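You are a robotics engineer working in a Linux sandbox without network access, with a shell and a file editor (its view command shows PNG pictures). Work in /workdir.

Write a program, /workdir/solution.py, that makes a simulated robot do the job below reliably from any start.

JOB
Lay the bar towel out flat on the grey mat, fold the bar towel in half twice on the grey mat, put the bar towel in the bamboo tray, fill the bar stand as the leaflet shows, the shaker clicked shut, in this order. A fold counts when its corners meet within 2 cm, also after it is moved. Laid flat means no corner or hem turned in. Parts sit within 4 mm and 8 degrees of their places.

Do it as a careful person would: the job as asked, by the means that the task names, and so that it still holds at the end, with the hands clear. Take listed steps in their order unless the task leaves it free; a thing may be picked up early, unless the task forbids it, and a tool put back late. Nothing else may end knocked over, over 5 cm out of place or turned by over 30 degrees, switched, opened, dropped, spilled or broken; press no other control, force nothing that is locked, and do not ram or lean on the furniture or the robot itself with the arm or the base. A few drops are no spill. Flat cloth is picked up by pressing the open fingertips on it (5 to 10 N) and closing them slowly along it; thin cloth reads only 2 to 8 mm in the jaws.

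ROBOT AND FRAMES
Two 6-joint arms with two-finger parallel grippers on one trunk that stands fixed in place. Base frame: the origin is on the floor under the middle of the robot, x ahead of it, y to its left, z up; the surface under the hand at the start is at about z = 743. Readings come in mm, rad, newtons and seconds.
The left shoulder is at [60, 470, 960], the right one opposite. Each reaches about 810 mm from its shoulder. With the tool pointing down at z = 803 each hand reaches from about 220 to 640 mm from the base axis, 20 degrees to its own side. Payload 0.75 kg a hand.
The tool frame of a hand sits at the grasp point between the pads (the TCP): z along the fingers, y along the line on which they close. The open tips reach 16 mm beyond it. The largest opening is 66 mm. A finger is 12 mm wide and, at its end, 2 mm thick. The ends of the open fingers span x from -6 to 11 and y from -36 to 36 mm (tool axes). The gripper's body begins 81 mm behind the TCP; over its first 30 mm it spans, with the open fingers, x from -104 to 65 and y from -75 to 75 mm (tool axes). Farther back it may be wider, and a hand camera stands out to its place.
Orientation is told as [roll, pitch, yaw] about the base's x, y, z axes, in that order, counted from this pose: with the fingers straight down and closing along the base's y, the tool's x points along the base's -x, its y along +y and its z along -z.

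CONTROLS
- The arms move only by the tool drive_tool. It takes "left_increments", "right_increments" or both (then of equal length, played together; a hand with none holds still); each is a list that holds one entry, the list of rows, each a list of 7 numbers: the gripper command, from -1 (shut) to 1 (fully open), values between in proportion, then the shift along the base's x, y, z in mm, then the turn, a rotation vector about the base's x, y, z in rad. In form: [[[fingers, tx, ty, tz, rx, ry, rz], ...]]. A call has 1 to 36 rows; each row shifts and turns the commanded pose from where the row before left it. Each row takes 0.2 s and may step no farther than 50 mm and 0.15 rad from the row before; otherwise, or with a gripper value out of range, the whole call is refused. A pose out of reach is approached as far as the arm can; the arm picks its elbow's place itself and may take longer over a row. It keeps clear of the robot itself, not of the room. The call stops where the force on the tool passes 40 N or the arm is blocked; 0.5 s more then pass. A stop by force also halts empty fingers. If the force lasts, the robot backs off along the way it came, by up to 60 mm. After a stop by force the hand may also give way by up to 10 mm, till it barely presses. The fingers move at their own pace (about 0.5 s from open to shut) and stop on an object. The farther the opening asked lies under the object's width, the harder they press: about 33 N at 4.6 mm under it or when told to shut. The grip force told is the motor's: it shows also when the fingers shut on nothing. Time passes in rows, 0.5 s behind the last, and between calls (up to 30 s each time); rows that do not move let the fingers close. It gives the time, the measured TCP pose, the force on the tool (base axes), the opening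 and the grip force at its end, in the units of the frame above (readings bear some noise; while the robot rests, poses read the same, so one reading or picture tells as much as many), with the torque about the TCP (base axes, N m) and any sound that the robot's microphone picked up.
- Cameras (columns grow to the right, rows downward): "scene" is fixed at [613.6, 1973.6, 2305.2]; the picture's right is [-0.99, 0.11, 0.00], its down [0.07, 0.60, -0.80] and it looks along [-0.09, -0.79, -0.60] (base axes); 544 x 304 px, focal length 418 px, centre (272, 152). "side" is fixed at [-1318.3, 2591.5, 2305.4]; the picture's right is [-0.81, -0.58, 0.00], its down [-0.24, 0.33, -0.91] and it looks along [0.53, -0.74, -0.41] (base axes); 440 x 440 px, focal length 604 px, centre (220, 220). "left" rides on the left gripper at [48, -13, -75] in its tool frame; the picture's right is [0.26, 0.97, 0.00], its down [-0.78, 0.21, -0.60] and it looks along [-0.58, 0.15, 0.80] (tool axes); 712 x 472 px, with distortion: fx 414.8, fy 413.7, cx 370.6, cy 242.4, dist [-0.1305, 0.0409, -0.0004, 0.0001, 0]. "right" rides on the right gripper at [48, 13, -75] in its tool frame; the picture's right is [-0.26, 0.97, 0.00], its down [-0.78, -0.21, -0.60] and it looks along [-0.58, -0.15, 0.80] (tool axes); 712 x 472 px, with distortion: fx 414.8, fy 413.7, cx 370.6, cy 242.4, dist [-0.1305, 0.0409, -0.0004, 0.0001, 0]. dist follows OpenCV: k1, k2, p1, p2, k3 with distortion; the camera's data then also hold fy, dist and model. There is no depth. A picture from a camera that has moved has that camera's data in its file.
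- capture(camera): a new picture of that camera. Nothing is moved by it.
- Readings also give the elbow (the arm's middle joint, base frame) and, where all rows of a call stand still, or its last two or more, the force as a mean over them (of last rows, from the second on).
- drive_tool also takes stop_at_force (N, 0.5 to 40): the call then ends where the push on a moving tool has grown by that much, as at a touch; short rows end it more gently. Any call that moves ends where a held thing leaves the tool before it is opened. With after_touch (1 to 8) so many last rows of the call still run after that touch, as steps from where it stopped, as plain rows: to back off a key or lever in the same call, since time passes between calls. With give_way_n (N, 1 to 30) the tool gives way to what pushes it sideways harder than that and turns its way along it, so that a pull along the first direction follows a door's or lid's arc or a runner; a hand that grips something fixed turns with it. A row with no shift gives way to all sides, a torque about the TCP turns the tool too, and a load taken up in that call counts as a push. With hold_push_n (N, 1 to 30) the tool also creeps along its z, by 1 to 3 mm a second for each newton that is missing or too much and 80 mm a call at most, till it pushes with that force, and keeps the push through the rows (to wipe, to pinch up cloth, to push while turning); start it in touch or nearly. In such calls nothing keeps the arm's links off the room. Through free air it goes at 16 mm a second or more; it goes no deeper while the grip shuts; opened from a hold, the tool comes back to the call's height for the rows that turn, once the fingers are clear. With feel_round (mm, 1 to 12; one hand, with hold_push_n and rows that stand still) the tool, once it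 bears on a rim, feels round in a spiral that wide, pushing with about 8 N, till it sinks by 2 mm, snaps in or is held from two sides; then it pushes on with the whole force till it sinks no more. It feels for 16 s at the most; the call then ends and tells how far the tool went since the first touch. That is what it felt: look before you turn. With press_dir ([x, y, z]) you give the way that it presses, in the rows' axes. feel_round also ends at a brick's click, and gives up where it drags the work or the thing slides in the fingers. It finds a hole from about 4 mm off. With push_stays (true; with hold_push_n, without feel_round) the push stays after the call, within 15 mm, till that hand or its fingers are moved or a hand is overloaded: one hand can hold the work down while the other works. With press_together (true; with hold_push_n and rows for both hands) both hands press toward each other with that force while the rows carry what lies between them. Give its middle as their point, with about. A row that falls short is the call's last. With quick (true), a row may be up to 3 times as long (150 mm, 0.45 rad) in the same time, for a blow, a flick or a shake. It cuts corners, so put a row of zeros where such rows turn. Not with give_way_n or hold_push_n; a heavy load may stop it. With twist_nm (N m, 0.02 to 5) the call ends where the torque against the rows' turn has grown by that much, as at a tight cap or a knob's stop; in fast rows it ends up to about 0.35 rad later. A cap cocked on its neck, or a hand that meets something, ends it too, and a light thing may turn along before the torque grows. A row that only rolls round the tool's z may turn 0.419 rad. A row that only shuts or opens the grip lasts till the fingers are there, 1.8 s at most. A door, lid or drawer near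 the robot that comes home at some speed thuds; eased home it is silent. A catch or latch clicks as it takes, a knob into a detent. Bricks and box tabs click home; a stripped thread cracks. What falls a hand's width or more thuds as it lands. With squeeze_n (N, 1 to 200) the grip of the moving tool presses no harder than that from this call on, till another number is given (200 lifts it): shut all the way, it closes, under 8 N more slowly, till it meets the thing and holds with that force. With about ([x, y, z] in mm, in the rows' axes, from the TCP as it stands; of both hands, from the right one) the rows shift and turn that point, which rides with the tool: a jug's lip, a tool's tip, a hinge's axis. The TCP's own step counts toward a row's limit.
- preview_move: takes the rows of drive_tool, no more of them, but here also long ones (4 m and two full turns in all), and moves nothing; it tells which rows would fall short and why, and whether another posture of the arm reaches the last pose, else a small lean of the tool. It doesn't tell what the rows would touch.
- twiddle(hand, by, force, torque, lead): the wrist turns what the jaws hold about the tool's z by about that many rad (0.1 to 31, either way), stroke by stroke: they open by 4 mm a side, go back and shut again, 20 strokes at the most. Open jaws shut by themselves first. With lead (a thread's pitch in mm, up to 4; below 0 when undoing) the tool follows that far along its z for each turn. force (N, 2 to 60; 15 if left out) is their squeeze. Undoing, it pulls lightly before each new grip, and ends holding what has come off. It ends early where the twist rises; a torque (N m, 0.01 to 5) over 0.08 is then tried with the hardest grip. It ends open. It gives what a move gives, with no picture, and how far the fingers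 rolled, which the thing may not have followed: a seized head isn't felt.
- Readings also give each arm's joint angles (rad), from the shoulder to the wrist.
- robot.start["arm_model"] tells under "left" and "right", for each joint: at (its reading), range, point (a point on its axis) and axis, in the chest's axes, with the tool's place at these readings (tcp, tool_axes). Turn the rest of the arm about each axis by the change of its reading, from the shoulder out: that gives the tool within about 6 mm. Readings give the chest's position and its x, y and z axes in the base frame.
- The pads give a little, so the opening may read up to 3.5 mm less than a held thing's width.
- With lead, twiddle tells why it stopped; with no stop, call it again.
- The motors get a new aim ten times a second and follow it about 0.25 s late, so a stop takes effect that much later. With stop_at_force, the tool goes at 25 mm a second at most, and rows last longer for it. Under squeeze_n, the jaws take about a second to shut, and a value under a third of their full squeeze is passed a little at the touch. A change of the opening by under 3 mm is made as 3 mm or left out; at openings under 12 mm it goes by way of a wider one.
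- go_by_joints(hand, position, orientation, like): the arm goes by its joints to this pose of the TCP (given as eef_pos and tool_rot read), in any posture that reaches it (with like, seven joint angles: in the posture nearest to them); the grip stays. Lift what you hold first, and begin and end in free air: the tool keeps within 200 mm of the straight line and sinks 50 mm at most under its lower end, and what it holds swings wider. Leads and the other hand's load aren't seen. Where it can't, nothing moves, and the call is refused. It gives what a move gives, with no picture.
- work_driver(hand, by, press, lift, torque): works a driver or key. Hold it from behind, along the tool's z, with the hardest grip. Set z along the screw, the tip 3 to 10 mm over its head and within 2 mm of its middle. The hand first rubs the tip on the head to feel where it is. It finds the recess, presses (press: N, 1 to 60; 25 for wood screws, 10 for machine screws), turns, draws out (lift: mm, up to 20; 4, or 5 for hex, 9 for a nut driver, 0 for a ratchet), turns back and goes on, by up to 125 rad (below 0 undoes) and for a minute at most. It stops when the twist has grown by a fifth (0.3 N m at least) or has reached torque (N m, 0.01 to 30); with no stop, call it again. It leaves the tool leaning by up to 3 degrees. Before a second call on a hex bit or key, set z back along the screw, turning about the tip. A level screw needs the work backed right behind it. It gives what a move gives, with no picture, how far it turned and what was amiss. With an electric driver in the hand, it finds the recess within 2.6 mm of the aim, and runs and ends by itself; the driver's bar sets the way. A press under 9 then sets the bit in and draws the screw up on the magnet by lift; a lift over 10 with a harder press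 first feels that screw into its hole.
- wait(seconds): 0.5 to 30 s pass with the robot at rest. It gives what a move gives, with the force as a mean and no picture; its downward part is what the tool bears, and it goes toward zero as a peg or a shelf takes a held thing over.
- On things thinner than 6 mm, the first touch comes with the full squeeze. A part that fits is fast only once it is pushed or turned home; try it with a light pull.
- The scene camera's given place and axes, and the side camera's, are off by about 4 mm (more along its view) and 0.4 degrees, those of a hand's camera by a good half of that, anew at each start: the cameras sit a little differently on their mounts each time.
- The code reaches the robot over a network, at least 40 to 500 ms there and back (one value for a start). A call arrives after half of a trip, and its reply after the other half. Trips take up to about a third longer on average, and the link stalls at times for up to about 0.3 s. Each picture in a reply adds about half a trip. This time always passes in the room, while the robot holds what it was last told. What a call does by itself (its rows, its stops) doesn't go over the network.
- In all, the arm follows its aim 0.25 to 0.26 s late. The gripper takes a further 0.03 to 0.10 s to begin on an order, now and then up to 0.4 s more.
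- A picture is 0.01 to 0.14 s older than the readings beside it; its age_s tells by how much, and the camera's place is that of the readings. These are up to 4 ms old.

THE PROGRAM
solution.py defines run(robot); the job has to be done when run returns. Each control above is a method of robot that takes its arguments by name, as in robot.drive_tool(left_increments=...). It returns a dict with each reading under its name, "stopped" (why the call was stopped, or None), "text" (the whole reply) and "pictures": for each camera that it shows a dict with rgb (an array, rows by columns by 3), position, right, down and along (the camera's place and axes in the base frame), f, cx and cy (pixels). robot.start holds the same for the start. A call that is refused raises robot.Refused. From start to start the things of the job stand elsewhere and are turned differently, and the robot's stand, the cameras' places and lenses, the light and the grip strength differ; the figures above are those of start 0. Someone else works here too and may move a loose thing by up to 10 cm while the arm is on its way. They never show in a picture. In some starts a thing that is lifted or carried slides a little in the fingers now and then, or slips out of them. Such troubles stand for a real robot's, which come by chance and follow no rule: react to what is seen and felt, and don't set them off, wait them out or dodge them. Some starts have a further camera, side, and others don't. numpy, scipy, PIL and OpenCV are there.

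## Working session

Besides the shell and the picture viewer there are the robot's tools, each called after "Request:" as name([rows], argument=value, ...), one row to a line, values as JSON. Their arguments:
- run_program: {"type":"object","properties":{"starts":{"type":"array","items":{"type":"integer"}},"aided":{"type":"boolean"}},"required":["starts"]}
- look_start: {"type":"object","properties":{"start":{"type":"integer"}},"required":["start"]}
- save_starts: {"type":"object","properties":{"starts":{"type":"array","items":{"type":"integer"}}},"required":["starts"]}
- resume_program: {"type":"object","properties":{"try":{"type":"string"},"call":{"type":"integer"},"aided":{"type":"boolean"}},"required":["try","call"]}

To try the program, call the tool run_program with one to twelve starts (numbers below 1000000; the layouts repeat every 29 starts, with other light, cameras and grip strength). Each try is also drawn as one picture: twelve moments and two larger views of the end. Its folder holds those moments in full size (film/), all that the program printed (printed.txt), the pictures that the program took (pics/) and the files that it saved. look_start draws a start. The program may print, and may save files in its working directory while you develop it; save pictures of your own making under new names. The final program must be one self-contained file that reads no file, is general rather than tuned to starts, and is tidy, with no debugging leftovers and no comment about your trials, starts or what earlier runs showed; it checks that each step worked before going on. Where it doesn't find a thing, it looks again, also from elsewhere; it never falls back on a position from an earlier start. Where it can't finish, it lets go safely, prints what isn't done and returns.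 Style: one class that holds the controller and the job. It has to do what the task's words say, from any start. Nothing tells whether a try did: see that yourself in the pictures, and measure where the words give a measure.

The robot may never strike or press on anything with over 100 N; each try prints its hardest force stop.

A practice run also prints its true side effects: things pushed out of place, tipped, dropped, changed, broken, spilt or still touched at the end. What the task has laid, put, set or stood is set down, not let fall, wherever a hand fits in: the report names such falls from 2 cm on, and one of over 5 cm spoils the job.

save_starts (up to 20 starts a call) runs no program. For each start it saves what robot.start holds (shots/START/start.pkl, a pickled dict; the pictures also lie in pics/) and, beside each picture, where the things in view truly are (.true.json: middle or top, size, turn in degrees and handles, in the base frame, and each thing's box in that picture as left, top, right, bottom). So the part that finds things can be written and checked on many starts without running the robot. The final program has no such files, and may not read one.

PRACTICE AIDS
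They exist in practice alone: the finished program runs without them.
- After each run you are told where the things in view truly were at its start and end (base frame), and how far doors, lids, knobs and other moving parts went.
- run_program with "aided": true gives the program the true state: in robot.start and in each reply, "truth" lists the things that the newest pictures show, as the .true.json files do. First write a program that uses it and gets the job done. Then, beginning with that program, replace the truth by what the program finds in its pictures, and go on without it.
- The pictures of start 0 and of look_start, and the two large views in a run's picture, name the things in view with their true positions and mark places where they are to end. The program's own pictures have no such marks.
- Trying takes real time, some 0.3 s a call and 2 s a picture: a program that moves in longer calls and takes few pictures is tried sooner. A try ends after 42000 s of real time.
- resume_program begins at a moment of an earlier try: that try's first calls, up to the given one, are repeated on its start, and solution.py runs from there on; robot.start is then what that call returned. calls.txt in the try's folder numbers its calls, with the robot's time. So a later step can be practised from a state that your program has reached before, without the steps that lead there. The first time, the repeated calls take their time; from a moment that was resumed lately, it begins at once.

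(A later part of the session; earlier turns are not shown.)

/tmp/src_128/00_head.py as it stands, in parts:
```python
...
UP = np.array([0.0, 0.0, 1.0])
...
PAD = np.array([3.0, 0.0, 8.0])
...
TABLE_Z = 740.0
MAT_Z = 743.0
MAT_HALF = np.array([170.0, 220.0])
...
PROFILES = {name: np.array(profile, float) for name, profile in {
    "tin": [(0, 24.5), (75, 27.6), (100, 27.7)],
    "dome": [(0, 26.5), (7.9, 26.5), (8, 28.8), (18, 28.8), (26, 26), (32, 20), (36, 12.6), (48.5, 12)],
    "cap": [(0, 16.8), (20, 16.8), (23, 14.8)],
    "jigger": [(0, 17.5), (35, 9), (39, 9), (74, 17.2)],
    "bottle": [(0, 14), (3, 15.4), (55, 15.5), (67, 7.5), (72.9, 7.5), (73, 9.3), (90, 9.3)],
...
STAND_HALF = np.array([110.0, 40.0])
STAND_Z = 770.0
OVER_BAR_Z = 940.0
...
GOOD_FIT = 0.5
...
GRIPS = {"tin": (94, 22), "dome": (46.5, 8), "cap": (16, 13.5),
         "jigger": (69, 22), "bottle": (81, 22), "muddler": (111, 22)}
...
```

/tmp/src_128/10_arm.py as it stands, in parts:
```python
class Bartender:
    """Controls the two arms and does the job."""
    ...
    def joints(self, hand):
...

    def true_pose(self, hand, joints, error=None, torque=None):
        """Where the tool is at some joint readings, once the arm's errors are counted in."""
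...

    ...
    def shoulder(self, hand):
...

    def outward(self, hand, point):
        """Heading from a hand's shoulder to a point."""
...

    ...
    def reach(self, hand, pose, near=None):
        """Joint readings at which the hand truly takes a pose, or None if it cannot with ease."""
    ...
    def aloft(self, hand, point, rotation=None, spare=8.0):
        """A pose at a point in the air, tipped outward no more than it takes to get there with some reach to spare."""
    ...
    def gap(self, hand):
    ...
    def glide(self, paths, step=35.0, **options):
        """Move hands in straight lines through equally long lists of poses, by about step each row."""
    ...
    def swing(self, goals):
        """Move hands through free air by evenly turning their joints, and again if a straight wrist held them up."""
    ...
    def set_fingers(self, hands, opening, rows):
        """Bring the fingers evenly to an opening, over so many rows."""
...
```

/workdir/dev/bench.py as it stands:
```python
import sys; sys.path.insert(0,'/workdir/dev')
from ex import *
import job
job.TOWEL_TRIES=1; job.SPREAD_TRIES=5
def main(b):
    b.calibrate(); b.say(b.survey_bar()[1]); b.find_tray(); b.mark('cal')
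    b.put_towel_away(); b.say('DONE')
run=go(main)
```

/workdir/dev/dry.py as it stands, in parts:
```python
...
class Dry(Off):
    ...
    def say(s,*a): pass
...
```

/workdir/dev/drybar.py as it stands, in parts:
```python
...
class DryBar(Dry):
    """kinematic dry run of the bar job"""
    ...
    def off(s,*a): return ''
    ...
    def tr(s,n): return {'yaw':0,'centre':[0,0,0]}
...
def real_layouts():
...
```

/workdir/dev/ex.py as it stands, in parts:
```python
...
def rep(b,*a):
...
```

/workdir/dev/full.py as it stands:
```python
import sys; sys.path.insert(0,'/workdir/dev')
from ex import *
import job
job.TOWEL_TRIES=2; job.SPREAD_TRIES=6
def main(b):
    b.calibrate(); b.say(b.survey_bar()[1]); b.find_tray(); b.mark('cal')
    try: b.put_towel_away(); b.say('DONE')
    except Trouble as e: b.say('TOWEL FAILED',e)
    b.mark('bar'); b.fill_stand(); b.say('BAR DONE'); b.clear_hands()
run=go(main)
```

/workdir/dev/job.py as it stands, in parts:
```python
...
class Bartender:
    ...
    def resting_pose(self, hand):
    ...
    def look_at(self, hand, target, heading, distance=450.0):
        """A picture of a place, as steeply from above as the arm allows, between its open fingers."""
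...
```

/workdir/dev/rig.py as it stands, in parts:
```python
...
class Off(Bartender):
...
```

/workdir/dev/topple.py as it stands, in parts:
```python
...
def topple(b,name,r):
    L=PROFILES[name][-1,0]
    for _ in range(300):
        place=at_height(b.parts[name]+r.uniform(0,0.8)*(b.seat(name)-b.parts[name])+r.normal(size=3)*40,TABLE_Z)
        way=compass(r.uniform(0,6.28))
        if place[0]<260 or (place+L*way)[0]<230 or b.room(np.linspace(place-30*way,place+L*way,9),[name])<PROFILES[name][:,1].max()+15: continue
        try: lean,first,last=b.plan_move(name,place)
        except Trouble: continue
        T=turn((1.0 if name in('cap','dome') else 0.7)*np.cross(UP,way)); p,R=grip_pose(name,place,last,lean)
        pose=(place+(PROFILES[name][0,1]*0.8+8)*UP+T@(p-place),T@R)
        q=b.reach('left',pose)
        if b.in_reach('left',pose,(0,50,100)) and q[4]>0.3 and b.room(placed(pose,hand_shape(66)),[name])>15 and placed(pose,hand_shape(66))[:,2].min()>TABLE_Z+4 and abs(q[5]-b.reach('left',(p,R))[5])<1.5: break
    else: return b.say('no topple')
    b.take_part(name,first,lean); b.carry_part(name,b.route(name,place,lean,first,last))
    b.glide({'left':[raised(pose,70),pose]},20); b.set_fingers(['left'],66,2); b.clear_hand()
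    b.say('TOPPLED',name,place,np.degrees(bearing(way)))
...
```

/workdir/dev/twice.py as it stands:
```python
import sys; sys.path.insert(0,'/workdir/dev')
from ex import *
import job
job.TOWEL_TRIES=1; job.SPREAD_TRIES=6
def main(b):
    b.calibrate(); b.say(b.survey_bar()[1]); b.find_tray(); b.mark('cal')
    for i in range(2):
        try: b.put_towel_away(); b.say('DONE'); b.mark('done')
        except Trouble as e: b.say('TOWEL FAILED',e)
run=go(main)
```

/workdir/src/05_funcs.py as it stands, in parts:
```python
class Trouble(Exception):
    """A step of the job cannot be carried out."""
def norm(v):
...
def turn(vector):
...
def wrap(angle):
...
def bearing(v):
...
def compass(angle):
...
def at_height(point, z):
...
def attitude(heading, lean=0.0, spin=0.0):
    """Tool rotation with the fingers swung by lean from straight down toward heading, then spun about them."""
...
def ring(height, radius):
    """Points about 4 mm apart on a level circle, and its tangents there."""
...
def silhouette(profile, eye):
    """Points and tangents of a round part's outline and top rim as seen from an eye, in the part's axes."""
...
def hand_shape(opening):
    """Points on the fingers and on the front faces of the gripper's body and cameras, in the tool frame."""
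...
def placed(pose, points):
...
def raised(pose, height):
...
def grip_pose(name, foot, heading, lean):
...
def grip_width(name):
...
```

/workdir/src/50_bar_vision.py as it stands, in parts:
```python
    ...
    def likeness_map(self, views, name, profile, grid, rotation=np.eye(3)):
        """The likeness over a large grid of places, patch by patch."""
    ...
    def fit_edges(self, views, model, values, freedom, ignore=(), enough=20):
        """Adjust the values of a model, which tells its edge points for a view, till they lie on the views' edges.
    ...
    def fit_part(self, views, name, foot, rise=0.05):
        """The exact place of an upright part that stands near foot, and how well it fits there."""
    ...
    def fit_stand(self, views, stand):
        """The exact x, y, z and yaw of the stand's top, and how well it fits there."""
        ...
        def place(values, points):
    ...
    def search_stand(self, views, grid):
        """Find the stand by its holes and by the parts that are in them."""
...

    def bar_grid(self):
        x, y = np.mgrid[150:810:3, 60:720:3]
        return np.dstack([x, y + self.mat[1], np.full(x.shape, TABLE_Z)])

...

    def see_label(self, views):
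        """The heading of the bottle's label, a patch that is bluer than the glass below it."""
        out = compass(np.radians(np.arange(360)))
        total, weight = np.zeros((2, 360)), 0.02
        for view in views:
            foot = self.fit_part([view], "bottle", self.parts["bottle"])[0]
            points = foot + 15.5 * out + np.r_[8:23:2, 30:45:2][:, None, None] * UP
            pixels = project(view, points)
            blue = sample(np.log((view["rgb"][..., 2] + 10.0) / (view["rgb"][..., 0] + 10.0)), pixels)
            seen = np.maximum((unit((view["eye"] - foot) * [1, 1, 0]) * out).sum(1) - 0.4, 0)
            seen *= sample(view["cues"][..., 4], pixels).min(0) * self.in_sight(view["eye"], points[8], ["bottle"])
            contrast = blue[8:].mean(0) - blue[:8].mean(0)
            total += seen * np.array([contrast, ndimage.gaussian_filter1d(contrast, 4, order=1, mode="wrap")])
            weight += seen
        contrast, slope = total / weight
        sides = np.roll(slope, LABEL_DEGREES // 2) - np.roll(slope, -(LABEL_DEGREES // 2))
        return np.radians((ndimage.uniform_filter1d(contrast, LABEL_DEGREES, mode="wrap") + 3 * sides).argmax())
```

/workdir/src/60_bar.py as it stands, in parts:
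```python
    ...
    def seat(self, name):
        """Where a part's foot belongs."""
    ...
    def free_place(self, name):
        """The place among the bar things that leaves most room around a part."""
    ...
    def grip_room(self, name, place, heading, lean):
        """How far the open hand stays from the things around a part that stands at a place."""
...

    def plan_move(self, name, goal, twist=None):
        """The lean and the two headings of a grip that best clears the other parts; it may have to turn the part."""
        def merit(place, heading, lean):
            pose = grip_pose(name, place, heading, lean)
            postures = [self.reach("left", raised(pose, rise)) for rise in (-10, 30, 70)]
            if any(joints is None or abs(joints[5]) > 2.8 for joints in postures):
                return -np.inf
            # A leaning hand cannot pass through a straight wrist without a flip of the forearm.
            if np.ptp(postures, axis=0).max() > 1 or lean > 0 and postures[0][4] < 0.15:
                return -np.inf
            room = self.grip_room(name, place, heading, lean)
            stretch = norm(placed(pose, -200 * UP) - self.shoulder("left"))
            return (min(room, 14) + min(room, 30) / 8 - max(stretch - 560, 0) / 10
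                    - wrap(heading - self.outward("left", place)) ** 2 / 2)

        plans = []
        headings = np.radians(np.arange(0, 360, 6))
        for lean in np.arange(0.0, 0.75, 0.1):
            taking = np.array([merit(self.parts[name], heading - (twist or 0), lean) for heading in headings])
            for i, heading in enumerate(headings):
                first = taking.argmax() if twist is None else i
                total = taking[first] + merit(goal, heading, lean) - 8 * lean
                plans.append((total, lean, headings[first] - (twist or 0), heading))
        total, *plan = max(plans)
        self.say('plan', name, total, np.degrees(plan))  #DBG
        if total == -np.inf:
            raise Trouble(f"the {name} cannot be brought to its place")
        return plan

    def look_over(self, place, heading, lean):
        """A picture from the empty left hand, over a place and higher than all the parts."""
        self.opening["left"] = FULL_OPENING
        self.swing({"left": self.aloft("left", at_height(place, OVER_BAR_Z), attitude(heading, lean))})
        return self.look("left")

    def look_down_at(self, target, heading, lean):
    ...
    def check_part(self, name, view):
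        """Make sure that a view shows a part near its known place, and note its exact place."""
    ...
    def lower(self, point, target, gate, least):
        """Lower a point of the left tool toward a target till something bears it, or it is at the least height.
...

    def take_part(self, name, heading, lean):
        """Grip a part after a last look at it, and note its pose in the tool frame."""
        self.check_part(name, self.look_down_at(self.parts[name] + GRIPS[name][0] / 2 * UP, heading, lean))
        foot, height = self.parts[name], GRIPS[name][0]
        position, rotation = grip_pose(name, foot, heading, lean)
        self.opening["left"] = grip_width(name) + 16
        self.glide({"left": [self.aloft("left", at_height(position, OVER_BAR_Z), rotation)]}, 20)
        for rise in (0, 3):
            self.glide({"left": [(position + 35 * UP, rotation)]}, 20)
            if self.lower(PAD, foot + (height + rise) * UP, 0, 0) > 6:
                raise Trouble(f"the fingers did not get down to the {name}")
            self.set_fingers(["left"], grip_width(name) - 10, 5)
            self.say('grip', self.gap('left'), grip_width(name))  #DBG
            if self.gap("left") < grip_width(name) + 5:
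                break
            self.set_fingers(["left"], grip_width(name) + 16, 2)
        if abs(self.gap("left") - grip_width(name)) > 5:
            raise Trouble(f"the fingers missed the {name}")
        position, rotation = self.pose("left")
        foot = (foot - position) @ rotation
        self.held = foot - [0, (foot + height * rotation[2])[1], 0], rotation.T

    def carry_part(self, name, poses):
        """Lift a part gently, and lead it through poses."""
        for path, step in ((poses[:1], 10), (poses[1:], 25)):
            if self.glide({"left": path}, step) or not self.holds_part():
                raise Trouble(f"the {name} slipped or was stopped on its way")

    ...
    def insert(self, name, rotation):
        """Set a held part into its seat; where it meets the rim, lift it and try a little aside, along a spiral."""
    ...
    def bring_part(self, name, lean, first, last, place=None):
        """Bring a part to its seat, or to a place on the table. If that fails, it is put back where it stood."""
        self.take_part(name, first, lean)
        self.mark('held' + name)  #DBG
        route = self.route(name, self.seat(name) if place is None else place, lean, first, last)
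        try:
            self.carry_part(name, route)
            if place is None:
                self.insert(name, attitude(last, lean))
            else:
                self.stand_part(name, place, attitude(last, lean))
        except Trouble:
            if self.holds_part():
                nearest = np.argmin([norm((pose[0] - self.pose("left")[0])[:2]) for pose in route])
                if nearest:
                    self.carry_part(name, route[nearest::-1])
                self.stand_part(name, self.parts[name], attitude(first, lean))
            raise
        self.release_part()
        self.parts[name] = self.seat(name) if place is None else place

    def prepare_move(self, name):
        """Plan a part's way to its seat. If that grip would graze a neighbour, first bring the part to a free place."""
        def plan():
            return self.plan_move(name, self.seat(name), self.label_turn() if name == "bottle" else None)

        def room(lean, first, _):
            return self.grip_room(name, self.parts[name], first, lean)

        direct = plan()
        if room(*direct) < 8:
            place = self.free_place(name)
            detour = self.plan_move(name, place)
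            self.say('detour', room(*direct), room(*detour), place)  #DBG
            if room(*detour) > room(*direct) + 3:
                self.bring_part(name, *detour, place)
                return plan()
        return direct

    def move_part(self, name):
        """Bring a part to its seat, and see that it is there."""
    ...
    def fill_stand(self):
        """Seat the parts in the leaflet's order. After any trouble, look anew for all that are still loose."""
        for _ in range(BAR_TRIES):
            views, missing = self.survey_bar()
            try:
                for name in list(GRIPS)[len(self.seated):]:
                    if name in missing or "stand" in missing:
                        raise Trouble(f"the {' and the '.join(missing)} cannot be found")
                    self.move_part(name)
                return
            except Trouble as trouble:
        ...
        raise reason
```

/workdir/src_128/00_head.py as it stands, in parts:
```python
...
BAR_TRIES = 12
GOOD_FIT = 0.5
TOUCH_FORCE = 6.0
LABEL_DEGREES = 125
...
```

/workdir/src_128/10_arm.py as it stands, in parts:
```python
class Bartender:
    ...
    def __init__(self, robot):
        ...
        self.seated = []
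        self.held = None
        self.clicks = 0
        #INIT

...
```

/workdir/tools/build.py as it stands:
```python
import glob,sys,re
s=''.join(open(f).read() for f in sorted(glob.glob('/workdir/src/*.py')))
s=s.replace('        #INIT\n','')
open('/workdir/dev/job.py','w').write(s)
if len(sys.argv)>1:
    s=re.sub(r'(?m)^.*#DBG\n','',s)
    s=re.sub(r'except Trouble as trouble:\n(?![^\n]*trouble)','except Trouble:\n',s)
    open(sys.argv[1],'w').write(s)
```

```bash
cat /tmp/fa.txt /tmp/fb.txt; top -bn1 | head -12
```

```text
bar {'stand': 68, 'tin': 28, 'dome': 83, 'cap': 71, 'jigger': 30, 'bottle': 47, 'muddler': 55}
fallen tin [442.4 540.9 133. ] 0.6143449338907402 [[61, 438, 535, 144], [62, 438, 535, 318], [63, 438, 538, 120], [65, 438, 535, 138], [68, 438, 538, 126], [75, 441, 541, 132]]
   off [-2.4 -0.8] 123
fallen jigger [345.3 191.   69.5] 0.6985186372517012 [[52, 423, 544, 126], [52, 441, 523, 132], [54, 348, 190, 72], [56, 345, 190, 66], [57, 345, 190, 246], [58, 345, 190, 252]]
   off [-0.8  0.1] 104
fallen bottle [500.2 399.8  16.9] 0.6901342285244154 [[46, 762, 592, 24], [47, 756, 595, 30], [48, 756, 601, 42], [50, 501, 397, 12], [51, 759, 598, 36], [61, 501, 400, 18]]
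   off [-0.4 -0.9] 116
bar {'stand': 94, 'tin': 34, 'dome': 91, 'cap': 78, 'jigger': 32, 'bottle': 62, 'muddler': 49}
fallen tin [638.3 452.4  48.1] 0.7876799782306179 [[60, 633, 458, 36], [60, 633, 455, 234], [63, 639, 452, 54], [65, 636, 455, 228], [72, 636, 455, 42], [80, 639, 452, 48]]
   off [0.  0.4] 119
fallen jigger [371.6 246.2  18.5] 0.7766804105550567 [[58, 372, 248, 24], [59, 372, 251, 12], [59, 618, 452, 60], [60, 621, 452, 54], [63, 372, 248, 198], [64, 372, 248, 18]]
   off [0.8 0.8] 100
fallen muddler [425.4 536.5  77. ] 0.7059285992490809 [[55, 678, 110, 264], [55, 675, 116, 84], [56, 423, 536, 72], [61, 678, 116, 90], [61, 678, 110, 270], [74, 426, 536, 78]]
   off [ 0.3 -1. ] 145
top - 19:46:24 up 23:25,  0 users,  load average: 1.28, 1.72, 1.43
Tasks: 75 total, 2 running, 73 sleep, 0 d-sleep, 0 stopped, 0 zombie
%Cpu(s): 51.2 us,  0.0 sy,  0.0 ni, 48.8 id,  0.0 wa,  0.0 hi,  0.0 si,  0.0 st 
MiB Mem :   3987.2 total,   3237.4 free,    677.5 used,    392.5 buff/cache     
MiB Swap:      0.0 total,      0.0 free,      0.0 used.   3309.7 avail Mem 

  PID USER      PR  NI    VIRT    RES    SHR S  %CPU  %MEM     TIME+ COMMAND
17312 agent     20   0  637056 291640  55600 R  99.3   7.1  13:25.53 python3.13
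    1 root      10 -10   67468  14976   9960 S   0.0   0.4   5:28.79 process_a+
    2 root      20   0       0      0      0 S   0.0   0.0   0:00.01 kthreadd
    3 root      20   0       0      0      0 S   0.0   0.0   0:00.00 pool_work+
    4 root       0 -20       0      0      0 I   0.0   0.0   0:00.00 kworker/R+
```

```bash
cat /tmp/fb.txt
```

```text
bar {'stand': 89, 'tin': 28, 'dome': 91, 'cap': 75, 'jigger': 22, 'bottle': 47, 'muddler': 50}
fallen tin [503.9 523.4  89.1] 0.6879928485236846 [[59, 498, 522, 102], [64, 498, 522, 276], [66, 501, 522, 270], [69, 501, 522, 84], [69, 501, 522, 96], [78, 504, 522, 90]]
   off [0.8 0.2] 123
fallen jigger [492.3 510.9  91.8] 0.4603498778729966 [[53, 492, 510, 102], [55, 492, 510, 270], [56, 492, 510, 276], [59, 492, 510, 84], [59, 492, 510, 96], [59, 492, 510, 90]]
   the jigger cannot be found [257.0, 164.0, 17.0]
fallen bottle [469.3 301.9 289.9] 0.718937249493891 [[45, 765, 651, 48], [49, 765, 645, 30], [50, 765, 651, 42], [51, 471, 303, 294], [52, 765, 648, 36], [56, 468, 303, 288]]
   off [ 1.1 -0.4] 116
bar {'stand': 91, 'tin': 31, 'dome': 95, 'cap': 89, 'jigger': 27, 'bottle': 37, 'muddler': 49}
fallen tin [773.5 116.2 275.4] 0.45122757891035203 [[36, 771, 137, 90], [36, 762, 122, 258], [38, 765, 119, 264], [40, 765, 119, 270], [41, 774, 116, 282], [43, 777, 116, 276]]
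   the tin cannot be found [485.0, 579.0, 27.0]
fallen jigger [731.9 150.4 264.8] 0.4439395309354971 [[33, 732, 152, 78], [34, 732, 149, 282], [34, 732, 152, 276], [36, 732, 149, 270], [37, 732, 149, 258], [38, 732, 149, 264]]
   the jigger cannot be found [691.0, 1762.0, 17.0]
fallen bottle [411.9 268.2 293.9] 0.808551857568204 [[44, 753, 599, 30], [47, 411, 269, 300], [48, 759, 605, 42], [48, 759, 605, 36], [49, 411, 269, 288], [62, 411, 269, 294]]
   off [-0.3 -0.3] 121
fallen muddler [737.4 124.1 272.4] 0.5093970535956781 [[50, 744, 125, 102], [54, 741, 122, 282], [58, 735, 128, 90], [59, 738, 128, 96], [60, 738, 125, 270], [63, 738, 125, 276]]
   off [ 856.1 -110.2] 119
```

View /workdir/view/a.jpg

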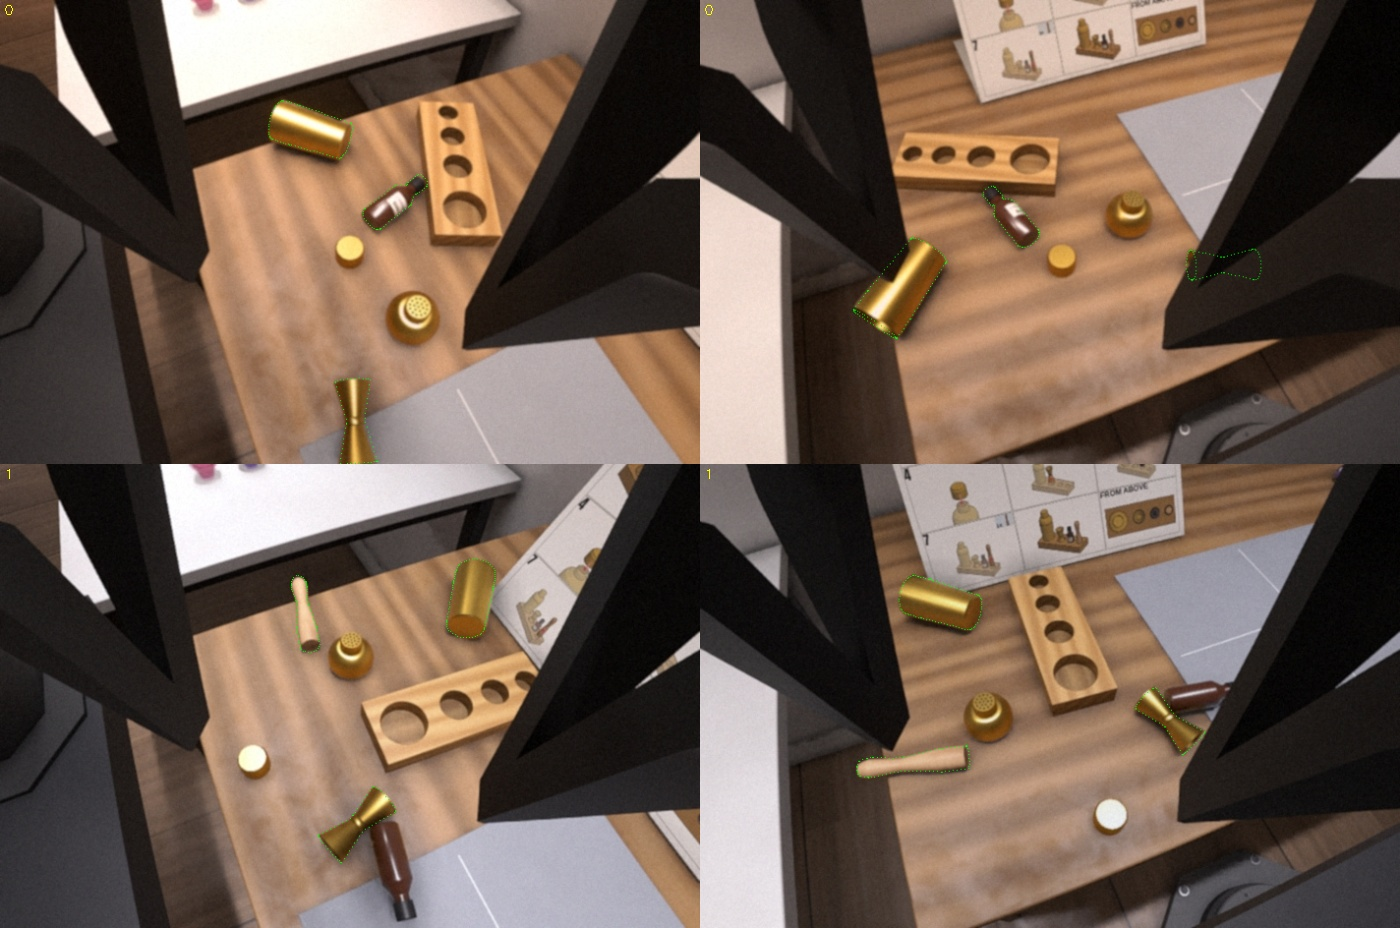

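```bash
cd /workdir; python3 - <<'E'
import glob,re,numpy as np,collections
Q=collections.defaultdict(list)
for f in glob.glob('runs/*/out.txt'):
    r=int(f.split('/')[1][:3])
    if r<81 or r==129: continue
    for l in open(f):
        m=re.search(r"\] bar (\{.*\})",l)
        if m:
            for k,v in eval(m.group(1)).items(): Q[k].append((v,f.split('/')[1]))
for k,v in Q.items(): print(k,len(v),np.percentile([x[0] for x in v],[0,1,5,25,50]),sorted(v)[:5])
E
cat > dev/fu.py <<'E'
from rig import *
for s in '0123':
    d=f'/workdir/runs/129_start{s}'; b=Off(glob.glob(d+'/state_*_seen.pkl')[0]); print(s,{n:b.parts[n][:2].round().tolist() for n in('bottle','muddler','tin','jigger')},b.mat)
E
cd dev; python3 fu.py
```

```text
stand 271 [68.  70.  76.5 90.  95. ] [(68, '092_start120'), (69, '090_start100'), (70, '090_start100'), (70, '090_start100'), (73, '090_start100')]
tin 230 [62.   68.   72.45 80.   85.  ] [(62, '090_start96'), (67, '097_start132'), (68, '121_start217'), (68, '124_start274'), (70, '097_start133')]
dome 242 [68.   75.41 80.   89.   93.  ] [(68, '092_start120'), (69, '089_start75'), (75, '090_start100'), (76, '090_start100'), (76, '090_start103')]
cap 248 [41.   43.94 60.05 74.   79.  ] [(41, '090_start99'), (41, '097_start128'), (43, '090_start99'), (45, '090_start99'), (48, '127_start110')]
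jigger 253 [ 0.  27.6 47.4 79.  84. ] [(0, '090_start100'), (23, '121_start216'), (25, '097_start129'), (30, '121_start216'), (38, '081_start71')]
bottle 257 [66.   70.56 74.   81.   86.  ] [(66, '090_start100'), (69, '089_start75'), (70, '127_start110'), (71, '092_start121'), (72, '092_start123')]
muddler 271 [22.  25.7 59.  77.  82. ] [(22, '097_start131'), (23, '097_start131'), (25, '097_start131'), (26, '097_start131'), (31, '097_start131')]
0 {'bottle': [211.0, 604.0], 'muddler': [235.0, 556.0], 'tin': [365.0, 215.0], 'jigger': [470.0, 510.0]} [456.7 -29.3 743. ]
1 {'bottle': [207.0, 610.0], 'muddler': [234.0, 556.0], 'tin': [620.0, 429.0], 'jigger': [648.0, 467.0]} [453.5 -28.4 743. ]
2 {'bottle': [741.0, 630.0], 'muddler': [241.0, 601.0], 'tin': [504.0, 498.0], 'jigger': [492.0, 552.0]} [459.   18.3 743. ]
3 {'bottle': [733.0, 585.0], 'muddler': [235.0, 555.0], 'tin': [765.0, 445.0], 'jigger': [769.0, 282.0]} [455.8 -28.4 743. ]
```

```bash
cd /workdir; python3 - <<'E'
import sys; sys.path.insert(0,'tools'); from ed import F
import shutil
shutil.copy('src_128/05_funcs.py','src/05_funcs.py'); shutil.copy('src_128/60_bar.py','src/60_bar.py')
F('00_head.py').sub('GOOD_FIT = 0.5\n','GOOD_FIT, SURE_FIT = 0.5, 0.65\n')
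F('10_arm.py').sub('''        self.held = None
''','''        self.fallen = None
        self.held = None
''')
f=F('50_bar_vision.py')
f.rep('    def bar_grid(self','    def see_label(','''    def fit_fallen(self, views, name, pose):
        """The exact pose of a part that lies on its side, and how well it fits there."""
        def moved(values):
            return pose[0] + values[:3], pose[1] @ turn([*values[3:], 0])

        def model(view, values):
            foot, rotation = moved(values)
            eye = (view["eye"] - foot) @ rotation
            return *silhouette(PROFILES[name], eye), lambda values, points: placed(moved(values), points)

        values, quality = self.fit_edges(views, model, np.zeros(5), [20, 20, 0.3, 0.3, 0.01], [name])
        return moved(values), quality

    def search_fallen(self, views, name, grid):
        """The likeliest pose of a part that lies on its side, and how well it fits there."""
        guesses, feet = [], grid + PROFILES[name][0, 1] * UP
        for heading in np.radians(np.arange(0, 360, 6)):
            rotation = turn(heading * UP) @ turn([0, np.pi / 2, 0])
            likeness = self.likeness_map(views, name, PROFILES[name], feet, rotation)
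            guesses.append((likeness.max(), (feet.reshape(-1, 3)[likeness.argmax()], rotation)))
        guesses.sort(key=lambda guess: guess[0])
        return max((self.fit_fallen(views, name, pose) for _, pose in guesses[-8:]), key=lambda fit: fit[1])

    def search_bar(self, views):
        """Find the stand and the loose parts anywhere beside the mat. Tells the names of what was not found.

        The part whose turn it is may have slipped from the fingers, into its seat or onto its side.
        """
        x, y = np.mgrid[150:810:3, 60:720:3]
        grid = np.dstack([x, y + self.mat[1], np.full(x.shape, TABLE_Z)])
        self.search_stand(views, grid)
        free = (np.abs((grid - self.stand[:3]) @ turn(self.stand[3] * UP))[..., :2] > STAND_HALF + 5).any(2)
        loose = [name for name in GRIPS if name not in self.seated]
        maps = {name: self.likeness_map(views, name, PROFILES[name], grid) for name in loose}
        while maps:
            name = max(maps, key=lambda name: (maps[name] * free).max())
            self.parts[name] = grid[np.unravel_index((maps.pop(name) * free).argmax(), free.shape)]
            free &= norm(grid - self.parts[name]) > PROFILES[name][:, 1].max() + 12
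        quality, self.fallen = {}, None
        self.stand, quality["stand"] = self.fit_stand(views, self.stand)
        for name in loose:
            fits = [self.fit_part(views, name, self.parts[name])]
            if name == loose[0] and fits[0][1] < SURE_FIT:
                fits.append(self.fit_part(views, name, self.seat(name), 3))
            self.parts[name], quality[name] = max(fits, key=lambda fit: fit[1])
            if name == loose[0] and quality[name] < SURE_FIT:
                pose, fit = self.search_fallen(views, name, grid[:180])
                self.say('fallen', name, pose[0], pose[1][:, 2] * 100, fit, quality[name])  #DBG
                if fit > max(quality[name], GOOD_FIT) + 0.05:
                    self.fallen, self.parts[name], quality[name] = pose, pose[0], fit
        self.say('bar', {n: round(100 * q) for n, q in quality.items()})  #DBG
        return [name for name in quality if quality[name] < GOOD_FIT]

    def survey_bar(self):
        """Look at the bar things from several sides, and from more if need be. Tells the names of what is missing."""
        views = []
        self.swing({"right": self.resting_pose("right")})
        for stations in (((380, 360, 0.9), (380, 430, -0.6), (540, 380, 0.0), (450, 330, -1.3)),
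                         ((560, 540, 0.4), (300, 560, 1.4), (290, 300, -1.8), (540, 200, -0.5))):
            views += [self.look_at("left", np.array([x, self.mat[1] + y, STAND_Z]), heading, 440)
                      for x, y, heading in stations]
            missing = self.search_bar(views)
            if not missing:
                break
        return missing

''')
f=F('60_bar.py')
f.rep('    def plan_move(','        plans = []','''    def grip_merit(self, name, place, heading, lean):
        """How well the arm reaches a grip on a part at a place, and clears the things around it."""
        pose = grip_pose(name, place, heading, lean)
        postures = [self.reach("left", raised(pose, rise)) for rise in (-10, 30, 70)]
        if any(joints is None or abs(joints[5]) > 2.8 for joints in postures):
            return -np.inf
        # A leaning hand cannot pass through a straight wrist without a flip of the forearm.
        if np.ptp(postures, axis=0).max() > 1 or lean and postures[0][4] < 0.15:
            return -np.inf
        room = self.grip_room(name, place, heading, lean)
        stretch = norm(placed(pose, -200 * UP) - self.shoulder("left"))
        return (min(room, 14) + min(room, 30) / 8 - max(stretch - 560, 0) / 10
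                - wrap(heading - self.outward("left", place)) ** 2 / 2)

    def plan_move(self, name, goal, twist=None):
        """The lean and the two headings of a grip that best clears the other parts; it may have to turn the part."""
''')
f.sub('''            taking = np.array([merit(self.parts[name], heading - (twist or 0), lean) for heading in headings])
''','''            taking = [self.grip_merit(name, self.parts[name], heading - (twist or 0), lean) for heading in headings]
''')
f.sub('first = taking.argmax() if','first = np.argmax(taking) if')
f.sub('total = taking[first] + merit(goal, heading, lean)','total = taking[first] + self.grip_merit(name, goal, heading, lean)')
f.sub('''    def look_over(self''','''    def plan_raising(self, name, start, goal):
        """Heading and lean of a grip on a fallen part, and of the same grip when it has tipped the part upright."""
        def merit(place, heading, lean):
            points = placed(grip_pose(name, place, heading, lean), body)
            # The leaflet leans back from behind the mat's far edge.
            ahead = points @ [1, 0, -0.5] - self.mat @ [1, 0, -0.5]
            if min(self.room(points, [name]), points[:, 2].min() - MAT_Z, MAT_HALF[0] + 60 - ahead.max()) < 10:
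                return -np.inf
            return self.grip_merit(name, place, heading, lean) - 4 * lean ** 2

        body = np.array([point - back * UP for point in hand_shape(0) if point[2] < -70 for back in (0, 45, 90, 135)])
        plans = []
        for lean in np.outer([1, -1], np.arange(0.15, 0.9, 0.1)).ravel():
            first, tipped = bearing(-lean * self.fallen[1][:, 2]), lean - np.sign(lean) * np.pi / 2
            taking = merit(start, first, lean)
            plans += [(taking + merit(goal, last, tipped), (first, lean), (last, tipped))
                      for last in np.radians(np.arange(0, 360, 10))]
        total, *plan = max(plans)
        self.say('raising', name, total, np.degrees(plan).ravel(), start, goal)  #DBG
        if total == -np.inf:
            raise Trouble(f"the {name} has fallen where it cannot be picked up")
        return plan

    def look_over(self''')
f.rep('    def take_part(self','    def carry_part(','''    def grip_part(self, name, part, rotation):
        """Come down on a part in some pose, grip it, and note its pose in the tool frame."""
        grip = placed(part, GRIPS[name][0] * UP)
        position = grip - rotation @ PAD
        self.opening["left"] = grip_width(name) + 16
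        self.glide({"left": [self.aloft("left", at_height(position, OVER_BAR_Z), rotation)]}, 20)
        for rise in (0, 3):
            self.glide({"left": [(position + 35 * UP, rotation)]}, 20)
            if self.lower(PAD, grip + rise * UP, 0, 0) > 6:
                raise Trouble(f"the fingers did not get down to the {name}")
            self.set_fingers(["left"], grip_width(name) - 10, 5)
            self.say('grip', self.gap('left'), grip_width(name))  #DBG
            if self.gap("left") < grip_width(name) + 5:
                break
            self.set_fingers(["left"], grip_width(name) + 16, 2)
        if abs(self.gap("left") - grip_width(name)) > 5:
            raise Trouble(f"the fingers missed the {name}")
        position, rotation = self.pose("left")
        self.held = (part[0] - position) @ rotation - [0, (grip - position) @ rotation[:, 1], 0], rotation.T @ part[1]

''')
f.sub('''        self.take_part(name, first, lean)
''','''        self.check_part(name, self.look_down_at(self.parts[name] + GRIPS[name][0] / 2 * UP, first, lean))
        self.grip_part(name, (self.parts[name], np.eye(3)), attitude(first, lean))
''')
f.sub('''    def prepare_move(self''','''    def raise_part(self, name):
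        """Take a fallen part by its top, tip it upright high over the others, and stand it in a free place."""
        grip, goal = placed(self.fallen, GRIPS[name][0] * UP), self.free_place(name)
        taking, leaving = self.plan_raising(name, grip - GRIPS[name][0] * UP, goal)
        part, quality = self.fit_fallen([self.look_down_at((grip + self.fallen[0]) / 2, *taking)], name, self.fallen)
        self.say('refit', part[0] - self.fallen[0], 100 * part[1][:, 2], quality, self.off(name, placed(part, PROFILES[name][-1, 0] / 2 * UP) - PROFILES[name][-1, 0] / 2 * UP), self.tr(name).get('tilt'))  #DBG
        if quality < GOOD_FIT:
            raise Trouble(f"the {name} does not lie where it lay")
        self.grip_part(name, part, attitude(*taking))
        self.carry_part(name, [self.aloft("left", at_height(grip, OVER_BAR_Z + 80), attitude(*taking))])
        for rotation in (None, attitude(*leaving)):
            self.swing({"left": self.aloft("left", at_height(goal, OVER_BAR_Z + 100), rotation)})
        self.stand_part(name, goal, attitude(*leaving))
        self.release_part()
        self.parts[name], self.fallen = goal, None

    def prepare_move(self''')
f.sub('''                    self.move_part(name)
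''','''                    if self.fallen:
                        self.raise_part(name)
                    self.move_part(name)
''')
E
sed -i 's/b.say(b.survey_bar()\[1\])/b.say(b.survey_bar())/' dev/bench.py dev/full.py dev/lays.py dev/towel.py dev/twice.py dev/top1.py
sed -i 's/b.take_part(name,first,lean);/b.check_part(name,b.look_down_at(b.parts[name]+GRIPS[name][0]\/2*UP,first,lean)); b.grip_part(name,(b.parts[name],np.eye(3)),attitude(first,lean));/' dev/topple.py
cat > dev/dryfall.py <<'E'
from drybar import *
import collections
class DF(DryBar):
    def fit_fallen(s,v,n,p): return p,1
    def plan_raising(s,*a): s.plan=super().plan_raising(*a); return s.plan
    def stand_part(s,n,*a): Bartender.stand_part(s,n,*a); s.tilt=np.degrees(np.arccos(min(1,(s.pose('left')[1]@s.held[1])[2,2])))
    def grip_part(s,*a): super().grip_part(*a); s.inhand=True
    def release_part(s): s.inhand=False; super().release_part()
    def follow(s,tracks,**o):
        if s.inhand and 'left' in tracks:
            pts=np.concatenate([ring(*v)[0] for v in PROFILES[s.cur]])
            for q in tracks['left']:
                P=placed(s.true_pose('left',q),placed(s.held,pts))
                if P[:,2].min()>760: s.pw=min(s.pw,(round(s.room(P,[s.cur])),sys._getframe(1).f_code.co_name))
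        return super().follow(tracks,**o)
Ls=real_layouts(); C=collections.Counter()
for k in range(int(sys.argv[1]),int(sys.argv[2])):
    r=np.random.default_rng(k); L=list(Ls.values())[k%len(Ls)]; b=DF(L,k); b.pw=(99,'')
    n=['tin','jigger','bottle','muddler'][r.integers(4)]
    for m in list(GRIPS)[:list(GRIPS).index(n)]: b.parts[m]=b.seat(m); b.seated.append(m)
    H=PROFILES[n][-1,0]; R=PROFILES[n][:,1].max()
    while 1:
        mid=at_height(b.mat+[r.uniform(-220,190),r.uniform(200,570),0],740+R); h=r.uniform(0,6.28)
        if mid[0]>200 and b.room(at_height(mid,741)+np.linspace(-H/2,H/2,9)[:,None]*compass(h),[n])>R: break
    b.fallen=(mid-H/2*compass(h),turn(h*UP)@turn([0,np.pi/2,0])); b.parts[n]=b.fallen[0]; b.cur=n; b.plan=[0]; b.tilt=0
    try: b.raise_part(n); b.move_part(n); res='ok'
    except Trouble as e:
        fr=[f.name for f in traceback.extract_tb(e.__traceback__)][1:]; res='>'.join(fr)
    C[res]+=1
    if res!='ok' or b.log or b.worst[0]<4 or b.pw[0]<8: print(k,n,mid[:2].round(),'rel',round(np.degrees(wrap(h-b.outward('left',mid)))),res,np.degrees(b.plan).ravel().round(),b.worst,b.pw,b.log,flush=True)
print(C)
E
python3 tools/build.py; cd dev; (timeout 500 python3 dryfall.py 0 50 > /tmp/a.txt 2>&1 & timeout 500 python3 dryfall.py 50 100 > /tmp/b.txt 2>&1; wait); cat /tmp/a.txt /tmp/b.txt | cut -c1-220
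```

```text
Traceback (most recent call last):
  File "/workdir/dev/dryfall.py", line 26, in <module>
    try: b.raise_part(n); b.move_part(n); res='ok'
         ~~~~~~~~~~~~^^^
  File "/workdir/dev/job.py", line 2050, in raise_part
    self.carry_part(name, [self.aloft("left", at_height(grip, OVER_BAR_Z + 80), attitude(*taking))])
    ~~~~~~~~~~~~~~~^^^^^^^^^^^^^^^^^^^^^^^^^^^^^^^^^^^^^^^^^^^^^^^^^^^^^^^^^^^^^^^^^^^^^^^^^^^^^^^^^
  File "/workdir/dev/job.py", line 1951, in carry_part
    if self.glide({"left": path}, step) or not self.holds_part():
       ~~~~~~~~~~^^^^^^^^^^^^^^^^^^^^^^
  File "/workdir/dev/job.py", line 580, in glide
    return self.follow({hand: track[1:] for hand, track in tracks.items()}, **options)
           ~~~~~~~~~~~^^^^^^^^^^^^^^^^^^^^^^^^^^^^^^^^^^^^^^^^^^^^^^^^^^^^^^^^^^^^^^^^
  File "/workdir/dev/dryfall.py", line 15, in follow
    return super().follow(tracks,**o)
           ~~~~~~~~~~~~~~^^^^^^^^^^^^
  File "/workdir/dev/drybar.py", line 32, in follow
    d=np.abs(np.diff(np.r_[[s.q[h]],t],axis=0)).max()
                     ~~~~~^^^^^^^^^^^^
ValueError: all the input arrays must have same number of dimensions, but the array at index 0 has 2 dimension(s) and the array at index 1 has 1 dimension(s)
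50 muddler [541. 317.] rel 136 raise_part>plan_raising>plan_raising [0.] (99, '') (99, '') []
51 jigger [362. 264.] rel 114 raise_part>plan_raising>plan_raising [0.] (99, '') (99, '') []
52 muddler [471. 362.] rel 17 raise_part>plan_raising>plan_raising [0.] (99, '') (99, '') []
Traceback (most recent call last):
  File "/workdir/dev/dryfall.py", line 26, in <module>
    try: b.raise_part(n); b.move_part(n); res='ok'
         ~~~~~~~~~~~~^^^
  File "/workdir/dev/job.py", line 2050, in raise_part
    self.carry_part(name, [self.aloft("left", at_height(grip, OVER_BAR_Z + 80), attitude(*taking))])
    ~~~~~~~~~~~~~~~^^^^^^^^^^^^^^^^^^^^^^^^^^^^^^^^^^^^^^^^^^^^^^^^^^^^^^^^^^^^^^^^^^^^^^^^^^^^^^^^^
  File "/workdir/dev/job.py", line 1951, in carry_part
    if self.glide({"left": path}, step) or not self.holds_part():
       ~~~~~~~~~~^^^^^^^^^^^^^^^^^^^^^^
  File "/workdir/dev/job.py", line 580, in glide
    return self.follow({hand: track[1:] for hand, track in tracks.items()}, **options)
           ~~~~~~~~~~~^^^^^^^^^^^^^^^^^^^^^^^^^^^^^^^^^^^^^^^^^^^^^^^^^^^^^^^^^^^^^^^^
  File "/workdir/dev/dryfall.py", line 15, in follow
    return super().follow(tracks,**o)
           ~~~~~~~~~~~~~~^^^^^^^^^^^^
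  File "/workdir/dev/drybar.py", line 32, in follow
    d=np.abs(np.diff(np.r_[[s.q[h]],t],axis=0)).max()
                     ~~~~~^^^^^^^^^^^^
ValueError: all the input arrays must have same number of dimensions, but the array at index 0 has 2 dimension(s) and the array at index 1 has 1 dimension(s)
```

```bash
cd /workdir; python3 - <<'E'
import sys; sys.path.insert(0,'tools'); from ed import F
f=F('60_bar.py')
f.sub('''        self.carry_part(name, [self.aloft("left", at_height(grip, OVER_BAR_Z + 80), attitude(*taking))])
''','''        self.carry_part(name, [self.aloft("left", *raised(self.pose("left"), rise)) for rise in (60, 250)])
''')
E
python3 tools/build.py; cd dev; cat > /tmp/t.py <<'E'
import sys; sys.path.insert(0,'/workdir/dev')
from drybar import *
L=real_layouts()[0]; b=DryBar(L,0); b.parts={}; b.stand=None; b.error['left']*=0
for place in ([300,240,740],[420,350,740],[520,240,740],[300,500,740]):
  place=np.array(place,float); print(place)
  for lean in (0.75,1.0,1.2,1.4,-0.75,-1.0,-1.2,-1.4):
    s=''
    for a in range(-180,180,10):
        h=b.outward('left',place)+np.radians(a); m=b.grip_merit('bottle',place,h,lean)
        q=b.reach('left',grip_pose('bottle',place,h,lean))
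        s+='#' if m>-99 else ('.' if q is None else 'p' if q[4]<0.17 else 's')
    print(f'{lean:5}',s)
print(b.arm['left']['range'])
print('taking')
for x in (250,330,420,520,620):
  place=np.array([x,400,755-81.]); print(place)
  for lean in (0.15,0.35,0.55,0.75):
    s=''
    for a in range(-180,180,10):
        h=b.outward('left',place)+np.radians(a); m=b.grip_merit('bottle',place,h,lean)
        q=b.reach('left',grip_pose('bottle',place,h,lean))
        s+='#' if m>-99 else ('.' if q is None else 'p' if q[4]<0.17 else 's')
    print(f'{lean:5}',s)
E
python3 /tmp/t.py
```

```text
[300. 240. 740.]
 0.75 ..ss##########sppppppps##########ss.
  1.0 ..ss##########ppppppppp##########ss.
  1.2 ..ss########sppppppppppps########ss.
  1.4 .....s####ss.pppp...pppp.ss####s....
-0.75 .ppps###########################sppp
 -1.0 ....p###########################p...
 -1.2 .....p#########ss...ss#########.....
 -1.4 ..p...#######s.........s#######...p.
[420. 350. 740.]
 0.75 ..ss###########ppppppp###########ss.
  1.0 ..ss##########ppppppppp##########ss.
  1.2 ....s########ppppppppppp########s...
  1.4 ......s#####sppppppppppps#####s.....
-0.75 .ppp#############################ppp
 -1.0 ...pp##########sss.sss##########pp..
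 -1.2 ....pp########.........########pp...
 -1.4 ......######s...........s######.....
[520. 240. 740.]
 0.75 .......##########ppp##########......
  1.0 ........######ppppppppp######.......
  1.2 .........####ppppppppppp####........
  1.4 ..........###ppppppppppp###.........
-0.75 .ps#########.............#########sp
 -1.0 .pppp######...............######pppp
 -1.2 ..pppp####.................####pppp.
 -1.4 ...ppp###...................###ppp..
[300. 500. 740.]
 0.75 ...sss#########p.....p#########sss..
  1.0 ....sssssssss.p.......p.sssssssss...
  1.2 ....sssssss...pp.....pp...sssssss...
  1.4 ....ssssss....spp...pps....ssssss...
-0.75 ...p#############################p..
 -1.0 .....###########################....
 -1.2 ...ps###########################sp..
 -1.4 ..pp############sssss############pp.
[[-3.1  3.1]
 [-1.8  1.2]
 [ 0.   3.1]
 [-3.1  3.1]
 [-1.8  2.2]
 [-3.1  3.1]]
taking
[250. 400. 674.]
 0.15 ..ss###########sppppps###########ss.
 0.35 ...sss#######sppppppppps########ss..
 0.55 ....ssssssssspp.......ppsssssssss...
 0.75 .....sssss...pp.......pp...sssss....
[330. 400. 674.]
 0.15 ..s###############################s.
 0.35 ..ss###########sppppps###########ss.
 0.55 ...ss#########ppppppppp#########ss..
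 0.75 ...sss#####sspppppppppppss#####sss..
[420. 400. 674.]
 0.15 ..s###############################s.
 0.35 ..ss#############ppp#############ss.
 0.55 ..ss###########ppppppp###########ss.
 0.75 ..ss##########ppppppppp##########ss.
[520. 400. 674.]
 0.15 ..s###############################s.
 0.35 ..s###############################s.
 0.55 ..s##############ppp##############s.
 0.75 .....s########sppppppps########s....
[620. 400. 674.]
 0.15 ....s###########################s...
 0.35 ........#####################.......
 0.55 .........s#################s........
 0.75 ..........######ppppp######.........
```

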